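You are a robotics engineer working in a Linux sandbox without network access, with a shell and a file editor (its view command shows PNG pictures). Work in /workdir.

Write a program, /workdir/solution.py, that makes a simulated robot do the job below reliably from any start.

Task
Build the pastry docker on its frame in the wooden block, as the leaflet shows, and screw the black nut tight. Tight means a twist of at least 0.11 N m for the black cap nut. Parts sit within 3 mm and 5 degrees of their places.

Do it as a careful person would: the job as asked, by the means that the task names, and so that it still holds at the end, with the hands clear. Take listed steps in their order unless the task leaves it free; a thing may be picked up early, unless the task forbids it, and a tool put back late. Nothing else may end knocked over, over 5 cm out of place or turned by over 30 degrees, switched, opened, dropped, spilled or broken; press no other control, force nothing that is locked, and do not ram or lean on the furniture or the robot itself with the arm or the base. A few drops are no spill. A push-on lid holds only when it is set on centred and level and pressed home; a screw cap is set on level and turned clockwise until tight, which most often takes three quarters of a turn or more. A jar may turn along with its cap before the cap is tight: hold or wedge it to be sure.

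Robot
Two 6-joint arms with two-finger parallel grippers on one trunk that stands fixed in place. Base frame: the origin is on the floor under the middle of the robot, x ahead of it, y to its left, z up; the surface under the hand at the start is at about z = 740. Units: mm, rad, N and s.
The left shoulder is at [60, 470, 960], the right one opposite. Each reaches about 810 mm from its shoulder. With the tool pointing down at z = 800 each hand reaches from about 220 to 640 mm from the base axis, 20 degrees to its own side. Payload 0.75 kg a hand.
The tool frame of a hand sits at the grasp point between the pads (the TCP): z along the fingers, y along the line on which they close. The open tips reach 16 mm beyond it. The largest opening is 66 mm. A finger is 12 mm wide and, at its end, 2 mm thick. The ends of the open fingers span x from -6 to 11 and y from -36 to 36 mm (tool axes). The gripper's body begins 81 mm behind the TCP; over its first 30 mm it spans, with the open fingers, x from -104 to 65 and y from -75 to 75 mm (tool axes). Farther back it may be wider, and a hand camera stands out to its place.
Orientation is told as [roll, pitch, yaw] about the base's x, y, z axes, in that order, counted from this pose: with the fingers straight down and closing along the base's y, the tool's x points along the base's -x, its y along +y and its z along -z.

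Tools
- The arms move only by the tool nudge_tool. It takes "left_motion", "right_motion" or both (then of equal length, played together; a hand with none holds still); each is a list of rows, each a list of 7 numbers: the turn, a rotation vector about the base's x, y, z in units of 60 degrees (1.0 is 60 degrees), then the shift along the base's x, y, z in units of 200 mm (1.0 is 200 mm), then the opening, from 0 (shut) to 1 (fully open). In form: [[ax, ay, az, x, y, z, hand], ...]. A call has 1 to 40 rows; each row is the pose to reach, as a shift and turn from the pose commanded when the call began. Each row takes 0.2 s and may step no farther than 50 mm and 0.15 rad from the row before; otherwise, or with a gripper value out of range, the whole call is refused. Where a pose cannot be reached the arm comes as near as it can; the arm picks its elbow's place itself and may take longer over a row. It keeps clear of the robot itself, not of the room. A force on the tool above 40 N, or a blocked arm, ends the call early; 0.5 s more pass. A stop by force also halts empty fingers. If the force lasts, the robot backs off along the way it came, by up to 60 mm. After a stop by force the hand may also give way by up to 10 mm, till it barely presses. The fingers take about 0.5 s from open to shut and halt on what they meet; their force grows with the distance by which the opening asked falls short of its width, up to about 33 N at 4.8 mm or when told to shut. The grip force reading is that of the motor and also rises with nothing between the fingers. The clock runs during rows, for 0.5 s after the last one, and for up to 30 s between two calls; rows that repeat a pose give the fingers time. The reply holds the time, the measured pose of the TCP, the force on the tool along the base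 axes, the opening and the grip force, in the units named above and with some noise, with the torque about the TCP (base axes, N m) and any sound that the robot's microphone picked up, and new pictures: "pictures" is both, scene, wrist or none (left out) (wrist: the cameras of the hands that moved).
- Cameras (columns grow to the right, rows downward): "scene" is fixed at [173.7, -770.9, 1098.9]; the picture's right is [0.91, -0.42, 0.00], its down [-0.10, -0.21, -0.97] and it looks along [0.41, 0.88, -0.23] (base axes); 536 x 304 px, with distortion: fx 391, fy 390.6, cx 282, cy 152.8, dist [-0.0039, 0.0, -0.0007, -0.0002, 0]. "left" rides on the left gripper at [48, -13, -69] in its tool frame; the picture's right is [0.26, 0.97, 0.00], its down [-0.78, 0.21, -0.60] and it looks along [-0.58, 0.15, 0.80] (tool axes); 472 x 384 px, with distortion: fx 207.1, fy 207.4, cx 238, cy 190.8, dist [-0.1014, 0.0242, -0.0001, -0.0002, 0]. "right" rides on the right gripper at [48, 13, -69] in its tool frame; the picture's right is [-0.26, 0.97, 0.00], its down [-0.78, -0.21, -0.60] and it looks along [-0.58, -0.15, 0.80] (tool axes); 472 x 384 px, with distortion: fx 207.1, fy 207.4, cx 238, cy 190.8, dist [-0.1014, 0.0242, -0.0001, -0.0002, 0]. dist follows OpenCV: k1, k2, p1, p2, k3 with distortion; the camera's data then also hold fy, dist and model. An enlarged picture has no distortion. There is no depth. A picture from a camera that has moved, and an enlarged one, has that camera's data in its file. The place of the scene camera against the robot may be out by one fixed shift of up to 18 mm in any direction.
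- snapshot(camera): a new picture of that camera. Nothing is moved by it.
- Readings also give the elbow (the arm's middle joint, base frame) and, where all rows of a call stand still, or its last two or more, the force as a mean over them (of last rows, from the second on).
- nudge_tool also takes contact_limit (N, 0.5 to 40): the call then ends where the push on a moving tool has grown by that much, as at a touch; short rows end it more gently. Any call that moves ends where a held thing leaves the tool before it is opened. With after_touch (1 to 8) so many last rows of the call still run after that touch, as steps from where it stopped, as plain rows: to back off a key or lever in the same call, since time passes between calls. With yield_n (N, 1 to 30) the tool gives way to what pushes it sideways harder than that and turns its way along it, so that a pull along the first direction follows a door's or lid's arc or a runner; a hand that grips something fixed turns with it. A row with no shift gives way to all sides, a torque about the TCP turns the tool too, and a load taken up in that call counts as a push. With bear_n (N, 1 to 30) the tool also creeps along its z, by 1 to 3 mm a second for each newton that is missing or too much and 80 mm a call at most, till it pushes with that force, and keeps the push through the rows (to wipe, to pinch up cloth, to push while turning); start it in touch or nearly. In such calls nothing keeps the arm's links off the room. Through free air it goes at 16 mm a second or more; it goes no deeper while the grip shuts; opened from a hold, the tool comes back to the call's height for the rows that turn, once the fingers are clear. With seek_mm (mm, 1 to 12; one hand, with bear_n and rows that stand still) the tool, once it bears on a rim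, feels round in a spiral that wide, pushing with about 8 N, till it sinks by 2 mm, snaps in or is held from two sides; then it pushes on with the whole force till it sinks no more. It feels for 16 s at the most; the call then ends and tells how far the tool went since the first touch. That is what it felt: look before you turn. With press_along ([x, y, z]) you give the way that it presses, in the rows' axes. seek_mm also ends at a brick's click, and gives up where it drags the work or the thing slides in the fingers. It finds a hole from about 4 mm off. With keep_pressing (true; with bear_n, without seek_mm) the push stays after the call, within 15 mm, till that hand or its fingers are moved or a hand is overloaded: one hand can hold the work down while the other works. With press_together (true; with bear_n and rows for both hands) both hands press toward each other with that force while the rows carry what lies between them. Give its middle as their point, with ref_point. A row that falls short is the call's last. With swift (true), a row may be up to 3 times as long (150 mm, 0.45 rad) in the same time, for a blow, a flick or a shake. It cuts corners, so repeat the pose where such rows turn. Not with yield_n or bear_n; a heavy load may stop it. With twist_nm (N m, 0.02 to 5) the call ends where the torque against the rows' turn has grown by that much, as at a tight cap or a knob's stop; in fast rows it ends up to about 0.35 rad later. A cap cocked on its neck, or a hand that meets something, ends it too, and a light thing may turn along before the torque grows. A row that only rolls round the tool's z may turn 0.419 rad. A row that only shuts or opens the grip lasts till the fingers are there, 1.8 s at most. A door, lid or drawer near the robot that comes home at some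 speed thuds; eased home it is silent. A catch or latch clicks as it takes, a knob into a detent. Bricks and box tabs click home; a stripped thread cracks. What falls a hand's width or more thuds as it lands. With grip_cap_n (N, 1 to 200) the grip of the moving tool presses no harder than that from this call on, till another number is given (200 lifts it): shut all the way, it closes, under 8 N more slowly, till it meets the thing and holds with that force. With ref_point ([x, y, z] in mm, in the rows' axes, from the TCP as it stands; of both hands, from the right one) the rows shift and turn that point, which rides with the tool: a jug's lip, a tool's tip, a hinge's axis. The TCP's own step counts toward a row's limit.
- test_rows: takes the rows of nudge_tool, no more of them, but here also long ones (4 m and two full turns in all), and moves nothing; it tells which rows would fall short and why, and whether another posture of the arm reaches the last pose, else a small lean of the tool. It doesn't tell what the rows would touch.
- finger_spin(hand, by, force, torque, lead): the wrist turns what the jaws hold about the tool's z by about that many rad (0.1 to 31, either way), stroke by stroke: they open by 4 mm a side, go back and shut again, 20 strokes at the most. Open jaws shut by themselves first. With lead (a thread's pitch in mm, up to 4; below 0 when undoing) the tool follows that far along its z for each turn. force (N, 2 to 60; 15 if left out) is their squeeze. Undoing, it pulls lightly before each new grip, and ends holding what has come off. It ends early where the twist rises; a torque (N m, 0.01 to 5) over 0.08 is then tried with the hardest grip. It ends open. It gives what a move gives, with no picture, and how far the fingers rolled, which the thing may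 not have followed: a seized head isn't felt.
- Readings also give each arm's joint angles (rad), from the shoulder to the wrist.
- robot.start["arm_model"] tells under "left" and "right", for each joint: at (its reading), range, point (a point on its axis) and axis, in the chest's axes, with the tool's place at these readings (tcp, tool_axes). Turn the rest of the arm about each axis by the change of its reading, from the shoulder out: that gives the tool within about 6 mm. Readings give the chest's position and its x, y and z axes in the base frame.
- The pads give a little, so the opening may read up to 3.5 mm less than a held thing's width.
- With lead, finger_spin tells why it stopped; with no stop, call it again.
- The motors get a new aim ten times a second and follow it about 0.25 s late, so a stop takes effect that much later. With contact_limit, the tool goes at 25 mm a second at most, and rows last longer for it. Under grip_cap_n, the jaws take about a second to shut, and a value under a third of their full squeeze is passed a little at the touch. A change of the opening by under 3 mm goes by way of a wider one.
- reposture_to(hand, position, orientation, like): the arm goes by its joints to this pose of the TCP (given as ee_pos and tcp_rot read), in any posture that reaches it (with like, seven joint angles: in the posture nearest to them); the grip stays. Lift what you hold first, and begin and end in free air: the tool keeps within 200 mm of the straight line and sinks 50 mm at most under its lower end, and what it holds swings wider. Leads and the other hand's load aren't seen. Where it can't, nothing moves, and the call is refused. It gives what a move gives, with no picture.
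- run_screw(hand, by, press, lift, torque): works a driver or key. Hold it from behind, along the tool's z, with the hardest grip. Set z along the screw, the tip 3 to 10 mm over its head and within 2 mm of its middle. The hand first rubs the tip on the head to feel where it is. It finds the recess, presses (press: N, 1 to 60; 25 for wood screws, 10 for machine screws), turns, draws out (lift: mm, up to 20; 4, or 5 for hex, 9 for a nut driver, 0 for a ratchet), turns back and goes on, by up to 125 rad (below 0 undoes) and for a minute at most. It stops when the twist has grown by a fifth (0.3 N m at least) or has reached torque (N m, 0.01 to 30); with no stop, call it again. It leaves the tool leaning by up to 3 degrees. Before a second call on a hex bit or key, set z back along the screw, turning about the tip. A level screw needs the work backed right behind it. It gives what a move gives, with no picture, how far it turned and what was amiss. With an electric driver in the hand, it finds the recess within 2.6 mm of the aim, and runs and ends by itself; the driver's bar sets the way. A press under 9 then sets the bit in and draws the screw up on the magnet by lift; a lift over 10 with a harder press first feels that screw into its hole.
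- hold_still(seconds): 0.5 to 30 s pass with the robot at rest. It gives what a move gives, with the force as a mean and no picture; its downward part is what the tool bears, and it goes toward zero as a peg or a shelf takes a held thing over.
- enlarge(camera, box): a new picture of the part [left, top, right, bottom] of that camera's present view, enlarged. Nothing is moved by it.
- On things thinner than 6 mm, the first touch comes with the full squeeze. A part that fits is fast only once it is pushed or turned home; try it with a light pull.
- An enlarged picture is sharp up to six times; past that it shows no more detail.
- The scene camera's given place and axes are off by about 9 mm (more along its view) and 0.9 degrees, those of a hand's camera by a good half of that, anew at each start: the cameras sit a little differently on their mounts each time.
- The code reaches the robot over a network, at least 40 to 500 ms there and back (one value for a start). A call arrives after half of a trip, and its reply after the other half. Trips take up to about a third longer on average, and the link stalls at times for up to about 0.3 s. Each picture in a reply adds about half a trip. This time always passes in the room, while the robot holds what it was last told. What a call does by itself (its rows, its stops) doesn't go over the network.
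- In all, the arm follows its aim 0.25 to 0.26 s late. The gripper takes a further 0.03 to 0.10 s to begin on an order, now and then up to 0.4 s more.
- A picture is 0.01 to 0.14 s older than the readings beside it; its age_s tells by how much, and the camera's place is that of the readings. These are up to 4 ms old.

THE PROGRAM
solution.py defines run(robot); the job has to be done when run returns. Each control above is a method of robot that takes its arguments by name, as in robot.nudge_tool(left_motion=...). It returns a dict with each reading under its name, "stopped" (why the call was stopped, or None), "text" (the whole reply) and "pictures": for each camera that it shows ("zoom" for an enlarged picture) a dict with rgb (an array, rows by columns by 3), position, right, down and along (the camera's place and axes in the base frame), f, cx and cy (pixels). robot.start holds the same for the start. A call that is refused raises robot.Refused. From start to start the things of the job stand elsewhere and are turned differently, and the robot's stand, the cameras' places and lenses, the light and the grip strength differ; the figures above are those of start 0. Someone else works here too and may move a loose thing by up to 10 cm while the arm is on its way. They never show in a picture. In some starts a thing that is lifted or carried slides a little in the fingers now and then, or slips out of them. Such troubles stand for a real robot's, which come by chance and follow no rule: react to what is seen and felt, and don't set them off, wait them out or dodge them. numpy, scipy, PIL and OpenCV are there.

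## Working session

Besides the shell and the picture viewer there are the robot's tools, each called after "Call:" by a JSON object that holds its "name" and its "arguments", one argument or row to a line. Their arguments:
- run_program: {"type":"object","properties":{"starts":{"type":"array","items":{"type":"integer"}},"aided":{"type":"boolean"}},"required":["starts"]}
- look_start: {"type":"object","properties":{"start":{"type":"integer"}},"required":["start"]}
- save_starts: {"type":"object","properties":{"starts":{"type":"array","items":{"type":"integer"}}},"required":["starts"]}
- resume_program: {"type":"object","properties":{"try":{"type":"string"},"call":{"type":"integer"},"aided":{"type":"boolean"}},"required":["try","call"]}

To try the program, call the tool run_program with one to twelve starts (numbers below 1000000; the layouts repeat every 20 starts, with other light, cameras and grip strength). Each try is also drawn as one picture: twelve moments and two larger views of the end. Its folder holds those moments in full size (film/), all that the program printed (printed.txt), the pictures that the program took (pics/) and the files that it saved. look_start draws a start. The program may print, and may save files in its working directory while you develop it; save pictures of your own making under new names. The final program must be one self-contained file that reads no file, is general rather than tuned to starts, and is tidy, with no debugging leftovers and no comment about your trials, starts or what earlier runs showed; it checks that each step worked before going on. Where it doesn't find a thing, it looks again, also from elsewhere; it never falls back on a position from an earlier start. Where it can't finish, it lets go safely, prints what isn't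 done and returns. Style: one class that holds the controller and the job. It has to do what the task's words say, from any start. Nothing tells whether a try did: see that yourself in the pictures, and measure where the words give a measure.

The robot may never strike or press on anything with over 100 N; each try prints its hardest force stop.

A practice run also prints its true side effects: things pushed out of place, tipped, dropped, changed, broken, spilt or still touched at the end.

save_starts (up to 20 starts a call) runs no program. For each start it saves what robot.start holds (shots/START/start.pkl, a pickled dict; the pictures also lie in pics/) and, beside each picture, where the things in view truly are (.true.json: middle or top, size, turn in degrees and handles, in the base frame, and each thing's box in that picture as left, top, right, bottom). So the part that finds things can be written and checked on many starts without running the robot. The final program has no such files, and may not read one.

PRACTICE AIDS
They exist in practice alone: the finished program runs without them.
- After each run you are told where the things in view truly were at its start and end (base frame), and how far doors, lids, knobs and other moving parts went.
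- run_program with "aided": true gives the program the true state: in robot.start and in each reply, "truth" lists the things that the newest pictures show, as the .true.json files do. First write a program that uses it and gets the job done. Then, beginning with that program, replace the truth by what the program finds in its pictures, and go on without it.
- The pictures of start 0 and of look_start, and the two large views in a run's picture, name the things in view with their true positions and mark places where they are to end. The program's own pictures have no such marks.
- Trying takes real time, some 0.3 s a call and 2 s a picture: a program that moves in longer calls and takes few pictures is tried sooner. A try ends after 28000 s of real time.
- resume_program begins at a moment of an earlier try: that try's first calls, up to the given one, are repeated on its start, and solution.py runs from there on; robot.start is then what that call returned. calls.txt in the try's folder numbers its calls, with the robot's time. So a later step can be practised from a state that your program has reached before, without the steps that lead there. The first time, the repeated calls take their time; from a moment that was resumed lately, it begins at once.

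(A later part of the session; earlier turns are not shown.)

Call:
{"name": "run_program", "arguments": {
  "starts": [21,23,32,33,34,35,36,37,38,39],
  "aided": true
}}

```text
start 21: the program ran to its end; ended at 983 s after 508 calls; force stops 0; side effects: none; picture: runs/021_start21/film.png
truly, at the start (base frame, mm): spiked wheel middle [508.0, 210.0, 754.0], turned -90.0 degrees; red spacer middle [644.0, -209.0, 754.0], turned -101.0 degrees; spiked wheel middle [529.0, -197.0, 754.0], turned -89.0 degrees; red spacer middle [621.0, 205.0, 754.0], turned -90.0 degrees; spiked wheel middle [616.0, 292.0, 754.0], turned -70.0 degrees; red spacer middle [508.0, -283.0, 754.0], turned -101.0 degrees; spiked wheel middle [617.0, -296.0, 754.0], turned -94.0 degrees; black cap nut middle [511.0, 298.0, 757.0], turned -90.0 degrees; yellow cutting board middle [566.0, 250.0, 744.0], turned -90.0 degrees; docker frame middle [536.0, -13.0, 817.0], turned -90.0 degrees; wooden assembly block middle [536.0, 0.0, 783.0], turned -90.0 degrees
truly, at the end (base frame, mm): spiked wheel middle [537.0, 66.0, 789.0], turned -120.0 degrees; red spacer middle [537.0, 65.0, 839.0], turned -74.0 degrees; spiked wheel middle [537.0, 66.0, 829.0], turned -89.0 degrees; red spacer middle [537.0, 66.0, 799.0], turned -131.0 degrees; spiked wheel middle [537.0, 66.0, 809.0], turned -119.0 degrees; red spacer middle [537.0, 66.0, 819.0], turned -69.0 degrees; spiked wheel middle [537.0, 65.0, 849.0], turned -59.0 degrees; black cap nut middle [537.0, 65.0, 864.0], turned -95.0 degrees; yellow cutting board middle [566.0, 250.0, 744.0], turned -90.0 degrees; yellow cutting board middle [576.0, -247.0, 744.0], turned -101.0 degrees; docker frame middle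 [535.0, -13.0, 817.0], turned -91.0 degrees
The nut bears a twist of 0.32 N m.
The docker is built and its nut is tight.

start 23: the program ran to its end; ended at 990 s after 512 calls; force stops 0; side effects: none; picture: runs/021_start23/film.png
truly, at the start (base frame, mm): spiked wheel middle [508.0, 210.0, 754.0], turned -90.0 degrees; red spacer middle [648.0, -198.0, 754.0], turned -99.0 degrees; spiked wheel middle [533.0, -190.0, 754.0], turned -87.0 degrees; red spacer middle [621.0, 205.0, 754.0], turned -90.0 degrees; spiked wheel middle [616.0, 292.0, 754.0], turned -70.0 degrees; red spacer middle [515.0, -276.0, 754.0], turned -99.0 degrees; spiked wheel middle [625.0, -285.0, 754.0], turned -92.0 degrees; black cap nut middle [511.0, 298.0, 757.0], turned -90.0 degrees; docker frame middle [536.0, -13.0, 817.0], turned -90.0 degrees; wooden assembly block middle [536.0, 0.0, 783.0], turned -90.0 degrees; yellow cutting board middle [566.0, 250.0, 744.0], turned -90.0 degrees
truly, at the end (base frame, mm): spiked wheel middle [536.0, 66.0, 789.0], turned -121.0 degrees; red spacer middle [536.0, 66.0, 839.0], turned -135.0 degrees; spiked wheel middle [537.0, 66.0, 829.0], turned -121.0 degrees; red spacer middle [536.0, 66.0, 799.0], turned -142.0 degrees; spiked wheel middle [536.0, 66.0, 809.0], turned -121.0 degrees; red spacer middle [536.0, 66.0, 819.0], turned -69.0 degrees; spiked wheel middle [536.0, 66.0, 849.0], turned -61.0 degrees; black cap nut middle [536.0, 66.0, 864.0], turned -95.0 degrees; yellow cutting board middle [566.0, 250.0, 744.0], turned -90.0 degrees; yellow cutting board middle [582.0, -238.0, 744.0], turned -99.0 degrees; docker frame middle [535.0, -13.0, 817.0], turned -91.0 degrees; wooden assembly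 block middle [535.0, 0.0, 783.0], turned -91.0 degrees
The nut bears a twist of 0.21 N m.
The docker is built and its nut is tight.

start 32: the program ran to its end; ended at 858 s after 477 calls; force stops 0; side effects: none; picture: runs/021_start32/film.png
truly, at the start (base frame, mm): spiked wheel middle [508.0, 210.0, 754.0], turned -90.0 degrees; red spacer middle [625.0, -179.0, 754.0], turned -88.0 degrees; spiked wheel middle [510.0, -193.0, 754.0], turned -76.0 degrees; red spacer middle [621.0, 205.0, 754.0], turned -90.0 degrees; spiked wheel middle [616.0, 292.0, 754.0], turned -70.0 degrees; red spacer middle [509.0, -281.0, 754.0], turned -88.0 degrees; spiked wheel middle [618.0, -269.0, 754.0], turned -81.0 degrees; black cap nut middle [511.0, 298.0, 757.0], turned -90.0 degrees; docker frame middle [536.0, -13.0, 817.0], turned -90.0 degrees; wooden assembly block middle [536.0, 0.0, 783.0], turned -90.0 degrees; yellow cutting board middle [567.0, -231.0, 744.0], turned -88.0 degrees
truly, at the end (base frame, mm): spiked wheel middle [539.0, 60.0, 789.0], turned 118.0 degrees; spiked wheel middle [539.0, 60.0, 829.0], turned -63.0 degrees; spiked wheel middle [539.0, 60.0, 849.0], turned -33.0 degrees; black cap nut middle [539.0, 61.0, 864.0], turned -98.0 degrees; yellow cutting board middle [566.0, 251.0, 744.0], turned -90.0 degrees; yellow cutting board middle [568.0, -231.0, 744.0], turned -88.0 degrees; docker frame middle [535.0, -18.0, 817.0], turned -93.0 degrees; wooden assembly block middle [536.0, -4.0, 783.0], turned -92.0 degrees
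The nut bears a twist of 0.24 N m.
The docker is built and its nut is tight.

start 33: the program ran to its end; ended at 1093 s after 601 calls; force stops 0; side effects: none; picture: runs/021_start33/film.png
truly, at the start (base frame, mm): spiked wheel middle [508.0, 210.0, 754.0], turned -90.0 degrees; red spacer middle [626.0, -200.0, 754.0], turned -90.0 degrees; spiked wheel middle [511.0, -210.0, 754.0], turned -78.0 degrees; red spacer middle [621.0, 205.0, 754.0], turned -90.0 degrees; spiked wheel middle [616.0, 292.0, 754.0], turned -70.0 degrees; red spacer middle [506.0, -298.0, 754.0], turned -90.0 degrees; spiked wheel middle [616.0, -290.0, 754.0], turned -83.0 degrees; black cap nut middle [511.0, 298.0, 757.0], turned -90.0 degrees; docker frame middle [536.0, -13.0, 817.0], turned -90.0 degrees; wooden assembly block middle [536.0, 0.0, 783.0], turned -90.0 degrees; yellow cutting board middle [566.0, -250.0, 744.0], turned -90.0 degrees
truly, at the end (base frame, mm): spiked wheel middle [523.0, 48.0, 789.0], turned -152.0 degrees; spiked wheel middle [524.0, 48.0, 829.0], turned -66.0 degrees; spiked wheel middle [523.0, 48.0, 809.0], turned -126.0 degrees; spiked wheel middle [524.0, 48.0, 849.0], turned -35.0 degrees; black cap nut middle [524.0, 48.0, 864.0], turned -102.0 degrees; yellow cutting board middle [565.0, 247.0, 744.0], turned -91.0 degrees; yellow cutting board middle [566.0, -250.0, 744.0], turned -90.0 degrees; docker frame middle [527.0, -30.0, 817.0], turned -87.0 degrees; wooden assembly block middle [526.0, -17.0, 783.0], turned -86.0 degrees
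The nut bears a twist of 0.27 N m.
The docker is built and its nut is tight.

start 34: the program ran to its end; ended at 935 s after 524 calls; force stops 0; side effects: none; picture: runs/021_start34/film.png
truly, at the start (base frame, mm): spiked wheel middle [508.0, 210.0, 754.0], turned -90.0 degrees; red spacer middle [626.0, -200.0, 754.0], turned -90.0 degrees; spiked wheel middle [511.0, -210.0, 754.0], turned -78.0 degrees; red spacer middle [621.0, 205.0, 754.0], turned -90.0 degrees; spiked wheel middle [616.0, 292.0, 754.0], turned -70.0 degrees; red spacer middle [506.0, -298.0, 754.0], turned -90.0 degrees; spiked wheel middle [616.0, -290.0, 754.0], turned -83.0 degrees; black cap nut middle [511.0, 298.0, 757.0], turned -90.0 degrees; docker frame middle [536.0, -13.0, 817.0], turned -90.0 degrees; wooden assembly block middle [536.0, 0.0, 783.0], turned -90.0 degrees; yellow cutting board middle [566.0, 250.0, 744.0], turned -90.0 degrees
truly, at the end (base frame, mm): spiked wheel middle [540.0, 63.0, 789.0], turned -129.0 degrees; red spacer middle [540.0, 63.0, 819.0], turned -140.0 degrees; spiked wheel middle [540.0, 63.0, 829.0], turned -62.0 degrees; red spacer middle [540.0, 63.0, 799.0], turned -130.0 degrees; spiked wheel middle [540.0, 63.0, 809.0], turned 140.0 degrees; red spacer middle [540.0, 63.0, 839.0], turned 7.0 degrees; spiked wheel middle [540.0, 63.0, 849.0], turned -32.0 degrees; black cap nut middle [540.0, 64.0, 864.0], turned -31.0 degrees; yellow cutting board middle [566.0, -250.0, 744.0], turned -90.0 degrees; yellow cutting board middle [566.0, 250.0, 744.0], turned -90.0 degrees; docker frame middle [538.0, -15.0, 817.0], turned -92.0 degrees; wooden assembly block middle [538.0, -2.0, 783.0], turned -91.0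 degrees
The nut bears a twist of 0.18 N m.
The docker is built and its nut is tight.

start 35: the program ran to its end; ended at 1033 s after 532 calls; force stops 0; side effects: none; picture: runs/021_start35/film.png
truly, at the start (base frame, mm): spiked wheel middle [510.0, 215.0, 754.0], turned -96.0 degrees; red spacer middle [626.0, -200.0, 754.0], turned -90.0 degrees; spiked wheel middle [511.0, -210.0, 754.0], turned -78.0 degrees; red spacer middle [622.0, 198.0, 754.0], turned -96.0 degrees; spiked wheel middle [625.0, 285.0, 754.0], turned -76.0 degrees; red spacer middle [506.0, -298.0, 754.0], turned -90.0 degrees; spiked wheel middle [616.0, -290.0, 754.0], turned -83.0 degrees; black cap nut middle [521.0, 302.0, 757.0], turned -96.0 degrees; docker frame middle [536.0, -13.0, 817.0], turned -90.0 degrees; wooden assembly block middle [536.0, 0.0, 783.0], turned -90.0 degrees; yellow cutting board middle [571.0, 249.0, 744.0], turned -96.0 degrees
truly, at the end (base frame, mm): spiked wheel middle [538.0, 64.0, 789.0], turned -93.0 degrees; spiked wheel middle [540.0, 64.0, 829.0], turned -121.0 degrees; red spacer middle [538.0, 63.0, 799.0], turned -145.0 degrees; spiked wheel middle [539.0, 63.0, 809.0], turned -88.0 degrees; spiked wheel middle [540.0, 64.0, 849.0], turned -31.0 degrees; black cap nut middle [540.0, 63.0, 864.0], turned -102.0 degrees; yellow cutting board middle [566.0, -250.0, 744.0], turned -90.0 degrees; yellow cutting board middle [571.0, 249.0, 744.0], turned -96.0 degrees; docker frame middle [537.0, -15.0, 817.0], turned -91.0 degrees; wooden assembly block middle [537.0, -1.0, 783.0], turned -91.0 degrees
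The nut bears a twist of 0.22 N m.
The docker is built and its nut is tight.

start 36: the program ran to its end; ended at 982 s after 498 calls; force stops 0; side effects: none; picture: runs/021_start36/film.png
truly, at the start (base frame, mm): spiked wheel middle [508.0, 210.0, 754.0], turned -90.0 degrees; red spacer middle [635.0, -203.0, 754.0], turned -94.0 degrees; spiked wheel middle [520.0, -205.0, 754.0], turned -82.0 degrees; red spacer middle [621.0, 205.0, 754.0], turned -90.0 degrees; spiked wheel middle [616.0, 292.0, 754.0], turned -70.0 degrees; red spacer middle [509.0, -292.0, 754.0], turned -94.0 degrees; spiked wheel middle [619.0, -292.0, 754.0], turned -87.0 degrees; black cap nut middle [511.0, 298.0, 757.0], turned -90.0 degrees; docker frame middle [536.0, -13.0, 817.0], turned -90.0 degrees; wooden assembly block middle [536.0, 0.0, 783.0], turned -90.0 degrees; yellow cutting board middle [572.0, -248.0, 744.0], turned -94.0 degrees; yellow cutting board middle [566.0, 250.0, 744.0], turned -90.0 degrees
truly, at the end (base frame, mm): spiked wheel middle [537.0, 66.0, 789.0], turned -89.0 degrees; spiked wheel middle [537.0, 66.0, 829.0], turned -60.0 degrees; red spacer middle [537.0, 66.0, 799.0], turned -126.0 degrees; spiked wheel middle [537.0, 66.0, 809.0], turned -88.0 degrees; spiked wheel middle [537.0, 66.0, 849.0], turned -31.0 degrees; black cap nut middle [537.0, 65.0, 864.0], turned -88.0 degrees; yellow cutting board middle [572.0, -249.0, 744.0], turned -94.0 degrees; yellow cutting board middle [566.0, 250.0, 744.0], turned -90.0 degrees; docker frame middle [536.0, -13.0, 817.0], turned -91.0 degrees; wooden assembly block middle [536.0, 0.0, 783.0], turned -90.0 degrees
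The nut bears a twist of 0.27 N m.
The docker is built and its nut is tight.

start 37: the program ran to its end; ended at 953 s after 521 calls; force stops 0; side effects: none; picture: runs/021_start37/film.png
truly, at the start (base frame, mm): spiked wheel middle [508.0, 210.0, 754.0], turned -90.0 degrees; red spacer middle [629.0, -202.0, 754.0], turned -88.0 degrees; spiked wheel middle [515.0, -216.0, 754.0], turned -76.0 degrees; red spacer middle [621.0, 205.0, 754.0], turned -90.0 degrees; spiked wheel middle [616.0, 292.0, 754.0], turned -70.0 degrees; red spacer middle [513.0, -304.0, 754.0], turned -88.0 degrees; spiked wheel middle [622.0, -293.0, 754.0], turned -81.0 degrees; black cap nut middle [511.0, 298.0, 757.0], turned -90.0 degrees; docker frame middle [536.0, -13.0, 817.0], turned -90.0 degrees; wooden assembly block middle [536.0, 0.0, 783.0], turned -90.0 degrees; yellow cutting board middle [566.0, 250.0, 744.0], turned -90.0 degrees
truly, at the end (base frame, mm): spiked wheel middle [537.0, 66.0, 789.0], turned -119.0 degrees; red spacer middle [537.0, 66.0, 799.0], turned -59.0 degrees; spiked wheel middle [536.0, 65.0, 849.0], turned -59.0 degrees; red spacer middle [536.0, 65.0, 819.0], turned 15.0 degrees; spiked wheel middle [536.0, 65.0, 809.0], turned -119.0 degrees; red spacer middle [537.0, 65.0, 839.0], turned -64.0 degrees; spiked wheel middle [537.0, 65.0, 829.0], turned -29.0 degrees; black cap nut middle [537.0, 65.0, 864.0], turned -95.0 degrees; yellow cutting board middle [565.0, 249.0, 744.0], turned -90.0 degrees; yellow cutting board middle [571.0, -254.0, 744.0], turned -88.0 degrees; docker frame middle [536.0, -13.0, 817.0], turned -90.0 degrees; wooden assembly block middle [536.0, 0.0, 783.0], turned -90.0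 degrees
The nut bears a twist of 0.23 N m.
The docker is built and its nut is tight.

start 38: the program ran to its end; ended at 1089 s after 543 calls; force stops 0; side effects: none; picture: runs/021_start38/film.png
truly, at the start (base frame, mm): spiked wheel middle [508.0, 210.0, 754.0], turned -94.0 degrees; red spacer middle [625.0, -179.0, 754.0], turned -86.0 degrees; spiked wheel middle [511.0, -196.0, 754.0], turned -74.0 degrees; red spacer middle [620.0, 197.0, 754.0], turned -94.0 degrees; spiked wheel middle [621.0, 284.0, 754.0], turned -74.0 degrees; red spacer middle [511.0, -285.0, 754.0], turned -86.0 degrees; spiked wheel middle [621.0, -270.0, 754.0], turned -79.0 degrees; black cap nut middle [516.0, 297.0, 757.0], turned -94.0 degrees; docker frame middle [536.0, -13.0, 817.0], turned -90.0 degrees; wooden assembly block middle [536.0, 0.0, 783.0], turned -90.0 degrees; yellow cutting board middle [568.0, 246.0, 744.0], turned -94.0 degrees
truly, at the end (base frame, mm): spiked wheel middle [537.0, 64.0, 789.0], turned -150.0 degrees; red spacer middle [538.0, 63.0, 839.0], turned 130.0 degrees; spiked wheel middle [538.0, 63.0, 849.0], turned -31.0 degrees; red spacer middle [537.0, 63.0, 799.0], turned -129.0 degrees; spiked wheel middle [537.0, 63.0, 809.0], turned -121.0 degrees; red spacer middle [537.0, 63.0, 819.0], turned -58.0 degrees; spiked wheel middle [537.0, 63.0, 829.0], turned -32.0 degrees; black cap nut middle [538.0, 63.0, 864.0], turned -99.0 degrees; yellow cutting board middle [568.0, 246.0, 744.0], turned -94.0 degrees; yellow cutting board middle [568.0, -233.0, 744.0], turned -86.0 degrees; docker frame middle [536.0, -15.0, 817.0], turned -91.0 degrees
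The nut bears a twist of 0.25 N m.
The docker is built and its nut is tight.

start 39: the program ran to its end; ended at 1098 s after 562 calls; force stops 0; side effects: none; picture: runs/021_start39/film.png
truly, at the start (base frame, mm): spiked wheel middle [508.0, 202.0, 754.0], turned -91.0 degrees; red spacer middle [626.0, -200.0, 754.0], turned -90.0 degrees; spiked wheel middle [511.0, -210.0, 754.0], turned -78.0 degrees; red spacer middle [621.0, 196.0, 754.0], turned -91.0 degrees; spiked wheel middle [617.0, 283.0, 754.0], turned -71.0 degrees; red spacer middle [506.0, -298.0, 754.0], turned -90.0 degrees; spiked wheel middle [616.0, -290.0, 754.0], turned -83.0 degrees; black cap nut middle [512.0, 290.0, 757.0], turned -91.0 degrees; docker frame middle [536.0, -13.0, 817.0], turned -90.0 degrees; yellow cutting board middle [566.0, -250.0, 744.0], turned -90.0 degrees; wooden assembly block middle [536.0, 0.0, 783.0], turned -90.0 degrees
truly, at the end (base frame, mm): spiked wheel middle [538.0, 63.0, 789.0], turned -178.0 degrees; red spacer middle [540.0, 62.0, 839.0], turned -62.0 degrees; spiked wheel middle [539.0, 62.0, 829.0], turned -91.0 degrees; spiked wheel middle [539.0, 62.0, 809.0], turned 29.0 degrees; red spacer middle [539.0, 62.0, 819.0], turned 29.0 degrees; spiked wheel middle [540.0, 63.0, 849.0], turned -31.0 degrees; black cap nut middle [540.0, 63.0, 864.0], turned -105.0 degrees; yellow cutting board middle [566.0, -250.0, 744.0], turned -90.0 degrees; yellow cutting board middle [566.0, 241.0, 744.0], turned -91.0 degrees; docker frame middle [537.0, -16.0, 817.0], turned -91.0 degrees; wooden assembly block middle [537.0, -2.0, 783.0], turned -91.0 degrees
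The nut bears a twist of 0.25 N m.
The docker is built and its nut is tight.
```

```bash
cd /workdir && ls && wc -l src/* && python t15.py 021 | cut -c1-220 | head -120
```

```text
__pycache__
an1.py
an2.py
an3.py
an4.py
an5.py
an6.py
base.py
dev.py
e1.py
e2.py
e3.py
e4.py
ed.py
fit0.py
g.py
kin.py
lay.py
mk.sh
mont.py
pics
runs
shots
solution.py
src
start0
t1.py
t10.py
t11.py
t12.py
t13.py
t14.py
t15.py
t16.py
t2.py
t3.py
t4.py
t5.py
t6.py
t7.py
t8.py
t9.py
v
x1.py
x10.py
x11.py
x2.py
x3.py
x4.py
x5.py
x6.py
x7.py
x8.py
x9.py
  163 src/1_geom.py
  213 src/2_vision.py
   43 src/2b_blobs.py
  228 src/3_ctrl.py
  535 src/4_job.py
   53 src/9_dev.py
 1235 total
021_start21 lv 8 tips 9 down 3 scans 30 settle 21 min f0.87 w0.48 c0.65 t0.69 s0.54 n0.56 | low 17:w0.10 | [88] thud [199]slip [255] thud [291] thud | n 32 [0.16, 0.35, 0.39]
021_start23 lv 8 tips 9 down 4 scans 24 settle 29 min f0.87 w0.55 c0.81 t0.76 s0.56 n0.57 | low  | [78]slip [78] thud | stop [267] thud [283] thud [299] thud | n 23 [0.15, 0.24, 0.3]
021_start32 lv 8 tips 9 down 3 scans 22 settle 27 min f0.84 w0.55 c0.82 t0.76 s0.58 n0.57 | low 58:w0.07 60:w0.08 62:w0.09 | [53] thud [75] thud [178] thud | n 24 [0.25, 0.23, 0.4]
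021_start33 lv 8 tips 12 down 3 scans 27 settle 64 min f0.94 w0.60 c0.81 t0.75 s0.56 n0.55 | low 154:s0.09 156:s0.16 158:s0.12 187:t0.14 | [78] thud [149] thud [239]slip [239]reach [281]slip [281] thud | stop [338] thud 
021_start34 lv 8 tips 9 down 4 scans 26 settle 25 min f0.86 w0.47 c0.75 t0.77 s0.56 n0.57 | low 106:w0.10 108:w0.20 187:s0.09 189:s0.11 191:s0.10 | [99] thud [182] thud [205] thud [374] thud | n 25 [0.2, 0.18, 0.28]
021_start35 lv 8 tips 15 down 3 scans 23 settle 16 min f0.78 w0.51 c0.76 t0.55 s0.52 n0.53 | low 60:w0.05 62:w0.07 64:w0.06 132:w0.13 134:w0.09 136:w0.14 | [54] thud [174]reach [246] thud | n 24 [0.17, 0.22, 0.34]
021_start36 lv 8 tips 9 down 4 scans 23 settle 24 min f0.88 w0.58 c0.78 t0.79 s0.58 n0.60 | low 122:w0.20 124:w0.11 126:w0.20 | [53] thud [117] thud [163]reach [337] thud | n 31 [0.16, 0.32, 0.33]
021_start37 lv 8 tips 9 down 3 scans 30 settle 31 min f0.86 w0.58 c0.79 t0.81 s0.57 n0.55 | low 82:s0.22 84:s0.08 86:s0.12 96:s0.03 | [77] thud | n 25 [0.18, 0.22, 0.37]
021_start38 lv 8 tips 9 down 4 scans 34 settle 23 min f0.90 w0.56 c0.78 t0.71 s0.54 n0.58 | low 48:w0.10 271:s0.11 273:s0.08 275:s0.13 294:s0.11 296:s0.09 298:s0.13 | [173] thud [248] thud [266] thud [289] thud | n 34 [0
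021_start39 lv 8 tips 11 down 3 scans 28 settle 29 min f0.81 w0.54 c0.78 t0.73 s0.56 n0.64 | low 58:w0.10 60:w0.12 62:w0.09 171:w0.14 173:w0.15 399:n0.12 401:n0.10 403:n0.12 | [53] thud [164] thud | n 25 [0.13, 0.25, 0.3
```

```bash
cd /workdir && cat src/4_job.py
```

```text
    # ---- getting about

    def to_frame(self, points):
        """The shortest way, seen from above, from any of the points to the docker's frame."""
        frame = np.linspace(self.tip.frame[:2, 3], 1.5 * self.handle[:2] - 0.5 * self.tip.frame[:2, 3], 12)
        ways = (frame - np.reshape(points, (-1, 1, 3))[..., :2]).reshape(-1, 2)
        return ways[np.linalg.norm(ways, axis=1).argmin()]

    def near_frame(self, points, margin):
        return self.tip is None or np.linalg.norm(self.to_frame(points)) < margin

    def travel(self, arm, goal):
        """Takes the hand to a pose, low and round the frame or else over it, once the other arm is parked."""
        if self.working not in (None, arm):
            self.park(self.working)
        self.working = arm
        start = self.hand(arm)
        straight = np.linspace(start[:3, 3], goal[:3, 3], 21)
        if np.linalg.norm(straight[-1, :2] - straight[0, :2]) < 15:
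            return self.glide(arm, goal)
        shares = np.linspace(0, 1, 21)
        bows = [straight - np.outer(np.sin(np.pi * shares), [depth, 0, 0]) for depth in (0, 30, 60, 90, 120)]
        line = next((bow for bow in bows if not self.near_frame(bow, 105)), straight)
        way = [shifted(start, UP * max(0, self.safe_height(line[0]) - line[0, 2]))]
        for point, share in zip(line[2::2], shares[2::2]):
            height = max(point[2], self.safe_height(line[np.abs(shares - share) < 0.16]))
            way.append(pose([*point[:2], height], between(start, goal, share)[:3, :3]))
        if way[1][2, 3] > way[0][2, 3] and self.near_frame(line[0], 110):
            way[0][2, 3] = way[1][2, 3]
        return self.glide(arm, *way, goal, pace=32)

    def safe_height(self, points):
        if self.tip is None:
            return TABLE_Z + 80
        return self.tip.frame[2, 3] + 30 if self.near_frame(points, 105) else self.tip.frame[2, 3] - AXLE_LENGTH + 5

    def around(self, arm, reach, heading, height):
        """A point at a reach from the arm's shoulder; the heading counts toward the other arm."""
        heading *= -np.sign(arm.shoulder[1])
        return np.array([*(arm.shoulder[:2] + reach * np.array([np.cos(heading), np.sin(heading)])), height])

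    def reaches(self, arm, point):
        return 230 < np.linalg.norm(point[:2] - arm.shoulder[:2]) < REACH

    def park(self, arm):
        place = self.around(arm, 300, 20 * DEG, TABLE_Z + 190)
        self.working = arm
        self.travel(arm, pose(place, leaning(self.heading_to(arm, place), 0)))
        self.working = None

    # ---- finding things

    def survey_points(self, arm):
        return [self.around(arm, reach, heading * DEG, TABLE_Z) for reach, heading in
                ((560, 25), (560, 57), (380, 45), (400, 10), (600, 3), (660, 40), (660, 20))]

    def scan(self, arm, point, distance):
        """Takes a wide picture toward a point and notes the parts that it seems to show."""
        goal = self.viewpoint(arm, point, distance)
        while goal[2, 3] < self.safe_height(goal[:3, 3]):
            goal = shifted(goal, -10 * goal[:3, 2])
        self.travel(arm, goal)
        view = self.look(arm)
        fresh = [SimpleNamespace(kind=kind, frame=pose(place), sightings=[])
                 for kind in WIDTH for place in spot_parts(view, kind)]
        fresh = [part for part in fresh if self.reaches(arm, part.frame[:3, 3]) and not self.on_frame(view, part.frame[:3, 3]) and
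                 all(kind != part.kind or np.linalg.norm(place - part.frame[:3, 3]) > 20 for kind, place in self.rejected)]
        self.spotted = fresh + [old for old in self.spotted if np.linalg.norm(old.frame[:2, 3] - point[:2]) > 50 and
                                all(new.kind != old.kind or np.linalg.norm(gap(new.frame, old.frame)[:2]) > 45
                                    for new in fresh)]
        self.note("scan", [(part.kind, part.frame[:2, 3].round().tolist()) for part in fresh])
        return view, sorted(fresh, key=lambda part: np.linalg.norm(part.frame[:2, 3] - point[:2]))

    def on_frame(self, view, place):
        """Whether what is seen toward a place is the stack on the axle."""
        if self.tip is None:
            return False
        axle = self.tip.frame[:3, 3] - np.outer(np.linspace(0, AXLE_LENGTH, 10), UP)
        return np.linalg.norm(np.cross(axle - place, unit(place - view.frame[:3, 3])), axis=1).min() < 18

    def learn_arm(self, arm):
        """Calibrates an arm and its camera on a wheel, seen from several sides."""
        camera_found, noted = False, self.spotted
        for point in self.survey_points(arm):
            self.travel(arm, self.viewpoint(arm, point, 260))
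            camera_found = camera_found or self.find_camera(arm)
            if not camera_found:
                continue
            for wheel in [part for part in self.scan(arm, point, 260)[1] if part.kind == "wheel"][:3]:
                if self.reaches(arm, wheel.frame[:3, 3]) and self.circle(arm, wheel):
                    arm.calibrated, self.spotted = True, noted
                    self.scan(arm, point, 280)
                    return
                arm.things = []
        raise RuntimeError(f"the {arm.name} arm found no wheel to calibrate on")

    def circle(self, arm, wheel):
        if not self.sight(arm, wheel, 20):
            return False
        for distance, heading, lean in ((190, 0, 18), (150, 35, 22), (150, -35, 22), (145, 0, 8), (150, 0, 30)):
            place = wheel.frame[:3, 3]
            self.glide(arm, self.viewpoint(arm, place, distance, self.heading_to(arm, place) + heading * DEG, lean * DEG))
            if not self.sight(arm, wheel, 20):
                return False
        return True

    def find_axle(self):
        """Finds the frame by its handle, then the axle at one end of it. The arm that reaches it builds."""
        self.tip = None
        for outlooks in (((690, 45), (640, 55)), ((690, 25), (690, 65), (520, 55), (520, 25), (660, 5))):
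            for arm in (self.builder, self.helper):
                for reach, heading in outlooks:
                    point = self.around(arm, reach, heading * DEG, TABLE_Z + HANDLE_HEIGHT)
                    view = self.scan(arm, point, 260)[0]
                    for middle, _, way in patches(view, "handle", point[2], (14, 45), (75, 125))[:1]:
                        for place in middle + UP * 47 + np.outer((115, -115), way):
                            if self.reaches(arm, place) and self.confirm_axle(arm, place):
                                self.handle = middle
                                self.builder, self.helper = arm, self.arms[arm is self.arms[0]]
                                return
        raise RuntimeError("the frame's axle was not found")

    def confirm_axle(self, arm, place):
        """Looks for the axle's collar, or for the top wheel on it, and from there for its tip."""
        kind, depth = ("wheel", self.seat((self.level - 1) // 2 * 2)) if self.level else ("collar", self.seat(0))
        self.glide(arm, self.viewpoint(arm, place, 165))
        foot = self.measure(arm, kind, any_spin(kind, pose(place - UP * depth)), 35)
        if foot is None:
            return False
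        tip = SimpleNamespace(kind="tip", frame=pose(self.placed(arm, foot)[:3, 3] + UP * depth), sightings=[])
        if self.sight(arm, tip, 8) or self.sight(arm, tip, 20):
            self.tip = tip
        return self.tip is not None

    def find(self, kind):
        """Gives an arm and a part of that kind that it has just measured; the builder's parts go first."""
        sweep = [(arm, point) for arm in (self.builder, self.helper) for point in self.survey_points(arm)]
        left_to_scan = [(arm, point, distance) for distance in (280, 220) for arm, point in sweep]
        for _ in range(60):
            noted = [(arm is self.helper, np.linalg.norm(gap(self.hand(arm), part.frame)[:3]), arm, part.frame[:3, 3])
                     for arm in self.arms for part in self.spotted
                     if part.kind == kind and self.reaches(arm, part.frame[:3, 3])]
            if noted:
                arm, place = min(noted, key=lambda entry: entry[:2])[2:]
                for part in self.scan(arm, place, 190)[1]:
                    if part.kind == kind and np.linalg.norm(part.frame[:2, 3] - place[:2]) < 50:
                        self.spotted = [other for other in self.spotted if other is not part]
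                        if kind != "wheel" and self.has_fallen_over(arm, part) or self.sight(arm, part, 14):
                            return arm, part
                        self.rejected.append((kind, part.frame[:3, 3]))
            elif left_to_scan:
                if len(left_to_scan) == len(sweep):
                    self.rejected = []
                self.scan(*left_to_scan.pop(0))
        raise RuntimeError(f"no {kind} was found")

    def has_fallen_over(self, arm, part):
        """Whether a spacer or nut is seen to lie on its side or its dome. If so, its pose is noted."""
        place = part.frame[:3, 3]
        view = self.look(arm, place + UP * 8, WIDTH[part.kind] / 2 + 18)
        frame, score = max((locate(view, part.kind, guesses, 12, (20, 0.03))
                            for guesses in resting_poses(part.kind, place, view.frame[:3, 3])), key=lambda fit: fit[1])
        self.seen(view, part.kind, frame, score)
        if score > GOOD_FIT["fallen"] and tilt_of(frame) > FALLEN:
            part.frame = frame
        return tilt_of(part.frame) > FALLEN

    # ---- handling parts

    def grasp_pose(self, arm, part, side):
        """Where the hand takes a part: facing the frame if that is near, and turned aside by about side.

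        On a wheel the fingers meet two opposite spikes."""
        heading = self.heading_to(arm, part.frame[:3, 3])
        if self.near_frame(part.frame[:3, 3], 95):
            heading += np.clip(wrapped(spin_to((0, 0), self.to_frame(part.frame[:3, 3])) - heading, 2 * np.pi), -1, 1)
            side /= 2
        heading += side
        if part.kind == "wheel":
            heading += wrapped(spin_of(part.frame) - heading, PITCH)
        beyond = 1.0 if part.kind == "nut" else 3.0
        return pose(part.frame[:3, 3] + turn(UP * heading) @ [beyond, 0, GRIP_HEIGHT[part.kind]], leaning(heading, LEAN))

    def pick(self, arm, part, side):
        """Grips a part and lifts it. Gives its pose in the hand, or None."""
        arm.opening = min(FULL_OPENING, WIDTH[part.kind] + 22)
        self.travel(arm, shifted(self.grasp_pose(arm, part, side), UP * 40))
        self.glide(arm, shifted(self.grasp_pose(arm, part, side), UP * 7))
        if not self.sight(arm, part, 5):
            return None
        grasp = self.grasp_pose(arm, part, side)
        self.settle(arm, grasp, (1.6, 1.2), 4)
        if np.abs(gap(self.hand(arm), grasp)[:3]).max() > 3.5:
            return None
        held = inverse(self.hand(arm)) @ part.frame
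        held[1, 3] = 0
        self.set_opening(arm, 0)
        self.glide(arm, shifted(self.hand(arm), UP * 25), free=False)
        return self.check_held(arm, part.kind, held)

    def check_held(self, arm, kind, held, askew=10 * DEG):
        """Measures where a part sits in the fingers, between which it may have swung. None if gone or askew."""
        if not self.holding(arm):
            return None
        guesses = [self.hand(arm) @ pose(held[:3, 3], turn([0, pivot * DEG, 0]) @ held[:3, :3])
                   for pivot in ((0, -8, 8, -16, 16, -26, 26) if kind == "wheel" else (0, -8, 8))]
        found = self.measure(arm, kind, guesses, 6, (6, 0.1 if kind == "wheel" else 0.04))
        if found is None:
            return None
        held = inverse(self.hand(arm, found[0])) @ self.placed(arm, found)
        self.note("held", held[:3, 3], "axis", held[:3, 2], "width", self.reading[arm.name + "_grip_width"])
        return held if tilt_of(pose(0, leaning(0, LEAN)) @ held) < askew else None

    @staticmethod
    def holding_at(held, place, heading):
        """The hand pose that has the held part upright at a place, with the fingers along a heading."""
        axes = leaning(heading, LEAN)
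        axes = swing(axes @ held[:3, 2], UP) @ axes
        return pose(place - axes @ held[:3, 3], axes)

    def release(self, arm, kind, height):
        self.set_opening(arm, WIDTH[kind] + 16)
        self.glide(arm, shifted(self.hand(arm), UP * max(0, height - self.hand(arm)[2, 3])), free=False)
        arm.opening = FULL_OPENING

    def free_spot(self):
        """A place on the table that both arms reach and where no part has been seen."""
        middle = (self.builder.shoulder + self.helper.shoulder) / 2
        spots = [np.array([middle[0] + 305, middle[1] + side, TABLE_Z]) for side in (0, 75, -75)]
        return max(spots, key=lambda spot: min([70] + [np.linalg.norm(part.frame[:2, 3] - spot[:2])
                                                       for part in self.spotted]))

    def expect_below(self, arm, kind):
        """Notes that a part which has left the hand is to be looked for under it."""
        self.spotted.append(SimpleNamespace(kind=kind, frame=pose([*self.hand(arm)[:2, 3], TABLE_Z])))

    def set_down(self, arm, kind):
        """Sets whatever the hand holds on the table between the arms, and opens it."""
        spot = self.free_spot()
        goal = pose(spot + UP * GRIP_HEIGHT[kind], leaning(self.heading_to(arm, spot), LEAN))
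        if self.holding(arm):
            self.travel(arm, shifted(goal, UP * 30))
        for depth in (3, 8, 13):
            if not self.holding(arm):
                break
            self.glide(arm, shifted(goal, -UP * depth), pace=6, free=False)
            self.note("set down", gap(goal, self.hand(arm))[:3])
            if gap(goal, self.hand(arm))[2] > 3 - depth:
                break
        self.release(arm, kind, max(TABLE_Z + 50, self.hand(arm)[2, 3] + 20))
        self.expect_below(arm, kind)

    def tip_up(self, arm, part):
        """Takes a fallen part across its axis, and tips it toward upright by the hand's lean as it sets it down.

        The hand has room for the whole turn only at the free spot, so a part may need several goes."""
        middle, axis, spot = carry(part.frame, UP * HEIGHT[part.kind] / 2), part.frame[:3, 2], self.free_spot()
        heading = self.heading_to(arm, middle)
        if axis[2] < -0.7:
            heading, first, last = heading - np.sign(arm.shoulder[1]) * 80 * DEG, -22, 58
        else:
            heading += wrapped(spin_to((0, 0), axis) - heading, np.pi)
            first, last = (0, 58) if np.cos(spin_to((0, 0), axis) - heading) > 0 else (42, -15)
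        axes = leaning(heading, first * DEG if np.linalg.norm(middle - spot) < 90 else LEAN)
        grasp = pose(middle + 3 * axes[:, 2], axes)
        arm.opening = WIDTH[part.kind] + 22
        self.travel(arm, shifted(grasp, UP * 45))
        self.settle(arm, grasp, (2.0, 2.0), 3)
        self.set_opening(arm, 0)
        self.glide(arm, shifted(self.hand(arm), UP * 35), free=False)
        goal = pose(spot + UP * (WIDTH[part.kind] / 2 + 4), leaning(0, last * DEG))
        if self.holding(arm) and not self.travel(arm, shifted(goal, UP * 35)):
            self.settle(arm, goal, (8.0, 3.0), 2)
        self.release(arm, part.kind, self.hand(arm)[2, 3] + 45)
        self.expect_below(arm, part.kind)

    def fetch(self, kind):
        """Ends with a part of that kind in the builder's hand. Gives its pose there."""
        misses = 0
        for _ in range(14):
            arm, part = self.find(kind)
            if tilt_of(part.frame) > FALLEN:
                self.tip_up(arm, part)
                continue
            held = self.pick(arm, part, (0, 0, 35, -35, 65, -65)[misses % 6] * DEG)
            if held is not None and arm is self.builder:
                return held
            misses = 0 if self.holding(arm) else misses + 1
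            self.set_down(arm, kind)
        raise RuntimeError(f"a {kind} could not be picked up")

    # ---- stacking

    @staticmethod
    def seat(level):
        """How far below the tip the underside of the part at that level belongs."""
        return AXLE_LENGTH - 10.0 * level

    def axle_heading(self, kind):
        """The fingers' heading at the axle: clear of the frame's bend, or for the nut where its first stroke begins."""
        tip = self.tip.frame[:3, 3]
        heading = self.heading_to(self.builder, tip)
        if kind == "nut":
            return heading + 15 * DEG
        return heading + np.clip(wrapped(spin_to(tip, self.handle) - heading, np.pi), -20 * DEG, 20 * DEG)

    def over_tip(self, held, height):
        place = self.tip.frame[:3, 3] + UP * height
        return self.holding_at(held, place, self.axle_heading(ORDER[self.level]))

    def from_tip(self, held):
        way = (self.hand(self.builder) @ held)[:3, 3] - self.tip.frame[:3, 3]
        self.note("from tip", way)
        return way

    def line_up(self, kind, held, touched):
        """Measures the tip and the held part from one pose. Gives the part's pose in the hand, or None.

        A part that has touched the axle may hang on it, and is not carried off to look for the frame."""
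        arm = self.builder
        self.travel(arm, self.over_tip(held, 40))
        self.tip.sightings = []
        if not self.holding(arm) or self.sight(arm, self.tip, 6) or self.sight(arm, self.tip, 25) or touched:
            return self.check_held(arm, kind, held)
        self.set_down(arm, kind)
        self.find_axle()
        return None

    def hover(self, held):
        """Brings the held part to just above the tip, centred."""
        self.glide(self.builder, self.over_tip(held, 10))
        for _ in range(5):
            self.glide(self.builder, self.over_tip(held, 3.5), pace=4)
            way = self.from_tip(held)
            if np.hypot(*way[:2]) < 0.9 or way[2] < -1:
                break

    def slip_on(self, held, enough):
        """Lowers the held part lightly on the tip. Tells whether it sank by enough."""
        self.hover(held)
        miss = np.zeros(3)
        for depth in (5, 9):
            self.glide(self.builder, shifted(self.over_tip(held, -depth), -miss), pace=3, free=False)
            way = self.from_tip(held)
            if way[2] < -enough:
                return True
            miss[:2] = way[:2]
        return False

    def thread(self, kind, held):
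        """Puts the held part on the axle, lowers it to its seat and lets go. Tells whether it got there."""
        arm = self.builder
        for attempt in range(8):
            held = self.line_up(kind, held, attempt > 0)
            if held is None:
                break
            if self.slip_on(held, 3.5):
                self.glide(arm, self.over_tip(held, -13), pace=6, free=False)
                seen = self.check_held(arm, kind, held, 22 * DEG)
                if seen is not None and np.hypot(*self.from_tip(seen)[:2]) < 5.5 and self.from_tip(seen)[2] < -6:
                    held = shifted(held, carry(seen, 5 * UP) - carry(held, 5 * UP))
                    self.glide(arm, self.over_tip(held, 1 - self.seat(self.level)), pace=10, free=False)
                    self.from_tip(held)
                    self.release(arm, kind, self.tip.frame[2, 3] + 30)
                    return True
        return False

    def seated(self, kind, depth):
        """Whether a part of that kind is seen on the axle, that far below the tip."""
        arm, place = self.builder, self.tip.frame[:3, 3] - UP * depth
        for side in (0, 25, -25):
            if side or np.linalg.norm(gap(self.hand(arm), self.tip.frame)[:2]) > 15:
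                heading = self.axle_heading("wheel") + side * DEG
                self.travel(arm, pose(self.tip.frame[:3, 3] + UP * 30, leaning(heading, LEAN)))
            found = self.measure(arm, kind, any_spin(kind, pose(place)), 5, (4, 0.02))
            if found:
                miss = self.placed(arm, found)[:3, 3] - place
                if np.hypot(*miss[:2]) < 8 and abs(miss[2]) < 4.5:
                    return True
        return False

    def lost_at_axle(self, kind):
        """Frees the builder's hand after a failure. Tells whether the part had left it over the axle."""
        arm = self.builder
        lost = not self.holding(arm) and np.linalg.norm(gap(self.hand(arm), self.tip.frame)[:2]) < 20
        self.set_down(arm, kind)
        return lost

    def stack(self, kind):
        for _ in range(6):
            threaded = self.thread(kind, self.fetch(kind))
            if (threaded or self.lost_at_axle(kind)) and self.seated(kind, self.seat(self.level)):
                return
            if threaded:
                raise RuntimeError(f"a {kind} went on the axle but is not seen at its place")
        raise RuntimeError(f"a {kind} would not go on the axle")

    # ---- the nut

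    def nut_grasp(self, place, side):
        """The hand pose on the nut, swung about the axle by side (counterclockwise from above).

        The arm does not reach the axle with its fingers upright, so the leaning hand swings round it."""
        heading = self.heading_to(self.builder, place) + side
        return pose(place + turn(UP * heading) @ [3.0, 0, 5.5], leaning(heading, STROKE_LEAN))

    def start_nut(self, held):
        """Sets the held nut on the tip and gives it a first stroke under a light push. Tells whether it is on.

        Its thread may catch at once, so it is lifted again only if it clearly stands on the rim."""
        arm = self.builder
        for attempt in range(8):
            held = self.line_up("nut", held, attempt > 0)
            if held is None:
                break
            sunk = self.slip_on(held, 2.0)
            seen = self.check_held(arm, "nut", held)
            if self.holding(arm) and (sunk or seen is not None and self.from_tip(seen)[2] < -2):
                held = held if seen is None else seen
                place = self.tip.frame[:3, 3] - UP * (NUT_SET_ON + 4)
                self.glide(arm, self.holding_at(held, place, self.axle_heading("nut") - 45 * DEG), pace=14, free=False)
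                seen = self.check_held(arm, "nut", held)
                if seen is None or self.from_tip(seen)[2] < -1:
                    return True
        return False

    def regrip_nut(self, place, side, force):
        """Opens, swings back to a side, measures the nut and grips it. Gives its place, or None if it is gone."""
        arm = self.builder
        for back_off in (0, 10, 25, 10):
            self.set_opening(arm, WIDTH["nut"] + 14)
            self.glide(arm, shifted(self.nut_grasp(place, side), UP * back_off), pace=33)
            found = self.measure(arm, "nut", [pose(place)], 5, (6, 0.01))
            miss = self.placed(arm, found)[:3, 3] - place if found else None
            if miss is None or np.hypot(*miss[:2]) > 12 or abs(miss[2]) > 5:
                continue
            place = place + miss
            if np.abs(gap(self.hand(arm), self.nut_grasp(place, side))[:3]).max() > 2.5:
                self.settle(arm, self.nut_grasp(place, side), (2.0, 2.0), 3)
            self.note("nut from tip", place - self.tip.frame[:3, 3])
            if abs(self.set_opening(arm, 0, grip_cap_n=force) - WIDTH["nut"]) < 4:
                self.tip.frame[:2, 3] = place[:2]
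                return place
        return None

    def twist(self):
        """The clockwise twist that the builder's motors read."""
        self.note("twist", self.reading[self.builder.name + "_torque"], self.reading[self.builder.name + "_wrist_force"])
        return self.reading[self.builder.name + "_torque"][2]

    def tighten(self, place, idle):
        """Turns the gripped nut on by small steps. Gives the twist that it bears beyond the idle reading."""
        twists = [0.0]
        for side in np.arange(17, -14, -3) * DEG:
            if self.glide(self.builder, self.nut_grasp(place, side), pace=5, free=False):
                break
            twists.append(self.twist() - idle)
            if twists[-1] > AIMED_TWIST and twists[-2] > TIGHT or min(twists[-5:]) > 1.3 * TIGHT:
                return np.mean(twists[-2:])
        return 0.0

    def screw(self):
        """Turns the nut down stroke by stroke until it is tight. Tells whether it stayed on the axle."""
        arm, place = self.builder, self.tip.frame[:3, 3] - UP * NUT_SET_ON
        idle, resisted = [0.0], False
        for stroke in range(40):
            place = self.regrip_nut(place, 20 * DEG if resisted else STROKE, 200 if resisted else 20)
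            if place is None:
                return False
            if resisted:
                twist, resisted = self.tighten(place, np.median(idle)), False
                if twist > TIGHT:
                    print(f"The nut bears a twist of {twist:.2f} N m.")
                    return True
            else:
                end = shifted(self.nut_grasp(place, -STROKE), -UP * (2 if stroke < 3 else 0))
                resisted = self.glide(arm, end, pace=33, free=False, twist_nm=0.13)
                if not resisted:
                    idle.append(self.twist())
                    resisted = idle[-1] > np.median(idle) + TIGHT or stroke > 28
        raise RuntimeError("the nut does not get tight")

    def fit_nut(self):
        arm = self.builder
        for _ in range(5):
            if self.start_nut(self.fetch("nut")) or self.lost_at_axle("nut") and self.seated("nut", NUT_SET_ON):
                tight = self.screw()
                self.release(arm, "nut", self.tip.frame[2, 3] + 30)
                if tight and self.seated("nut", NUT_HOME):
                    return
                if tight:
                    raise RuntimeError("the nut is tight but not seen at its place")
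            self.set_opening(arm, FULL_OPENING, grip_cap_n=200)
        raise RuntimeError("the nut would not go on the axle")

    # ---- the job

    def build(self):
        for arm in self.arms:
            self.regain_aim(arm)
        for arm in (self.helper, self.builder):
            self.learn_arm(arm)
        self.find_axle()
        for kind in ORDER:
            if kind == "nut":
                self.fit_nut()
            else:
                self.stack(kind)
            self.level += 1
            self.note("=== LEVEL", self.level)

    def clear_away(self):
        """Lets go of whatever is held, safely, and takes the hand away from the work."""
        arm = self.working
        if arm is None:
            return
        kind = ORDER[min(self.level, len(ORDER) - 1)]
        if self.holding(arm) and self.near_frame(self.hand(arm)[:3, 3], 12) and \
                self.hand(arm)[2, 3] < self.tip.frame[2, 3] + 6:
            self.release(arm, kind, self.tip.frame[2, 3] + 30)
        elif self.holding(arm):
            self.set_down(arm, kind)
        self.park(arm)

    def run(self):
        try:
            self.build()
            print("The docker is built and its nut is tight.")
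        except (RuntimeError, self.robot.Refused) as trouble:
            print(f"Not done: {trouble}. Still to fit: {', '.join(ORDER[self.level:])}.")
        try:
            self.clear_away()
        except self.robot.Refused as trouble:
            print(f"Not done: the hand could not be taken clear ({trouble}).")
```

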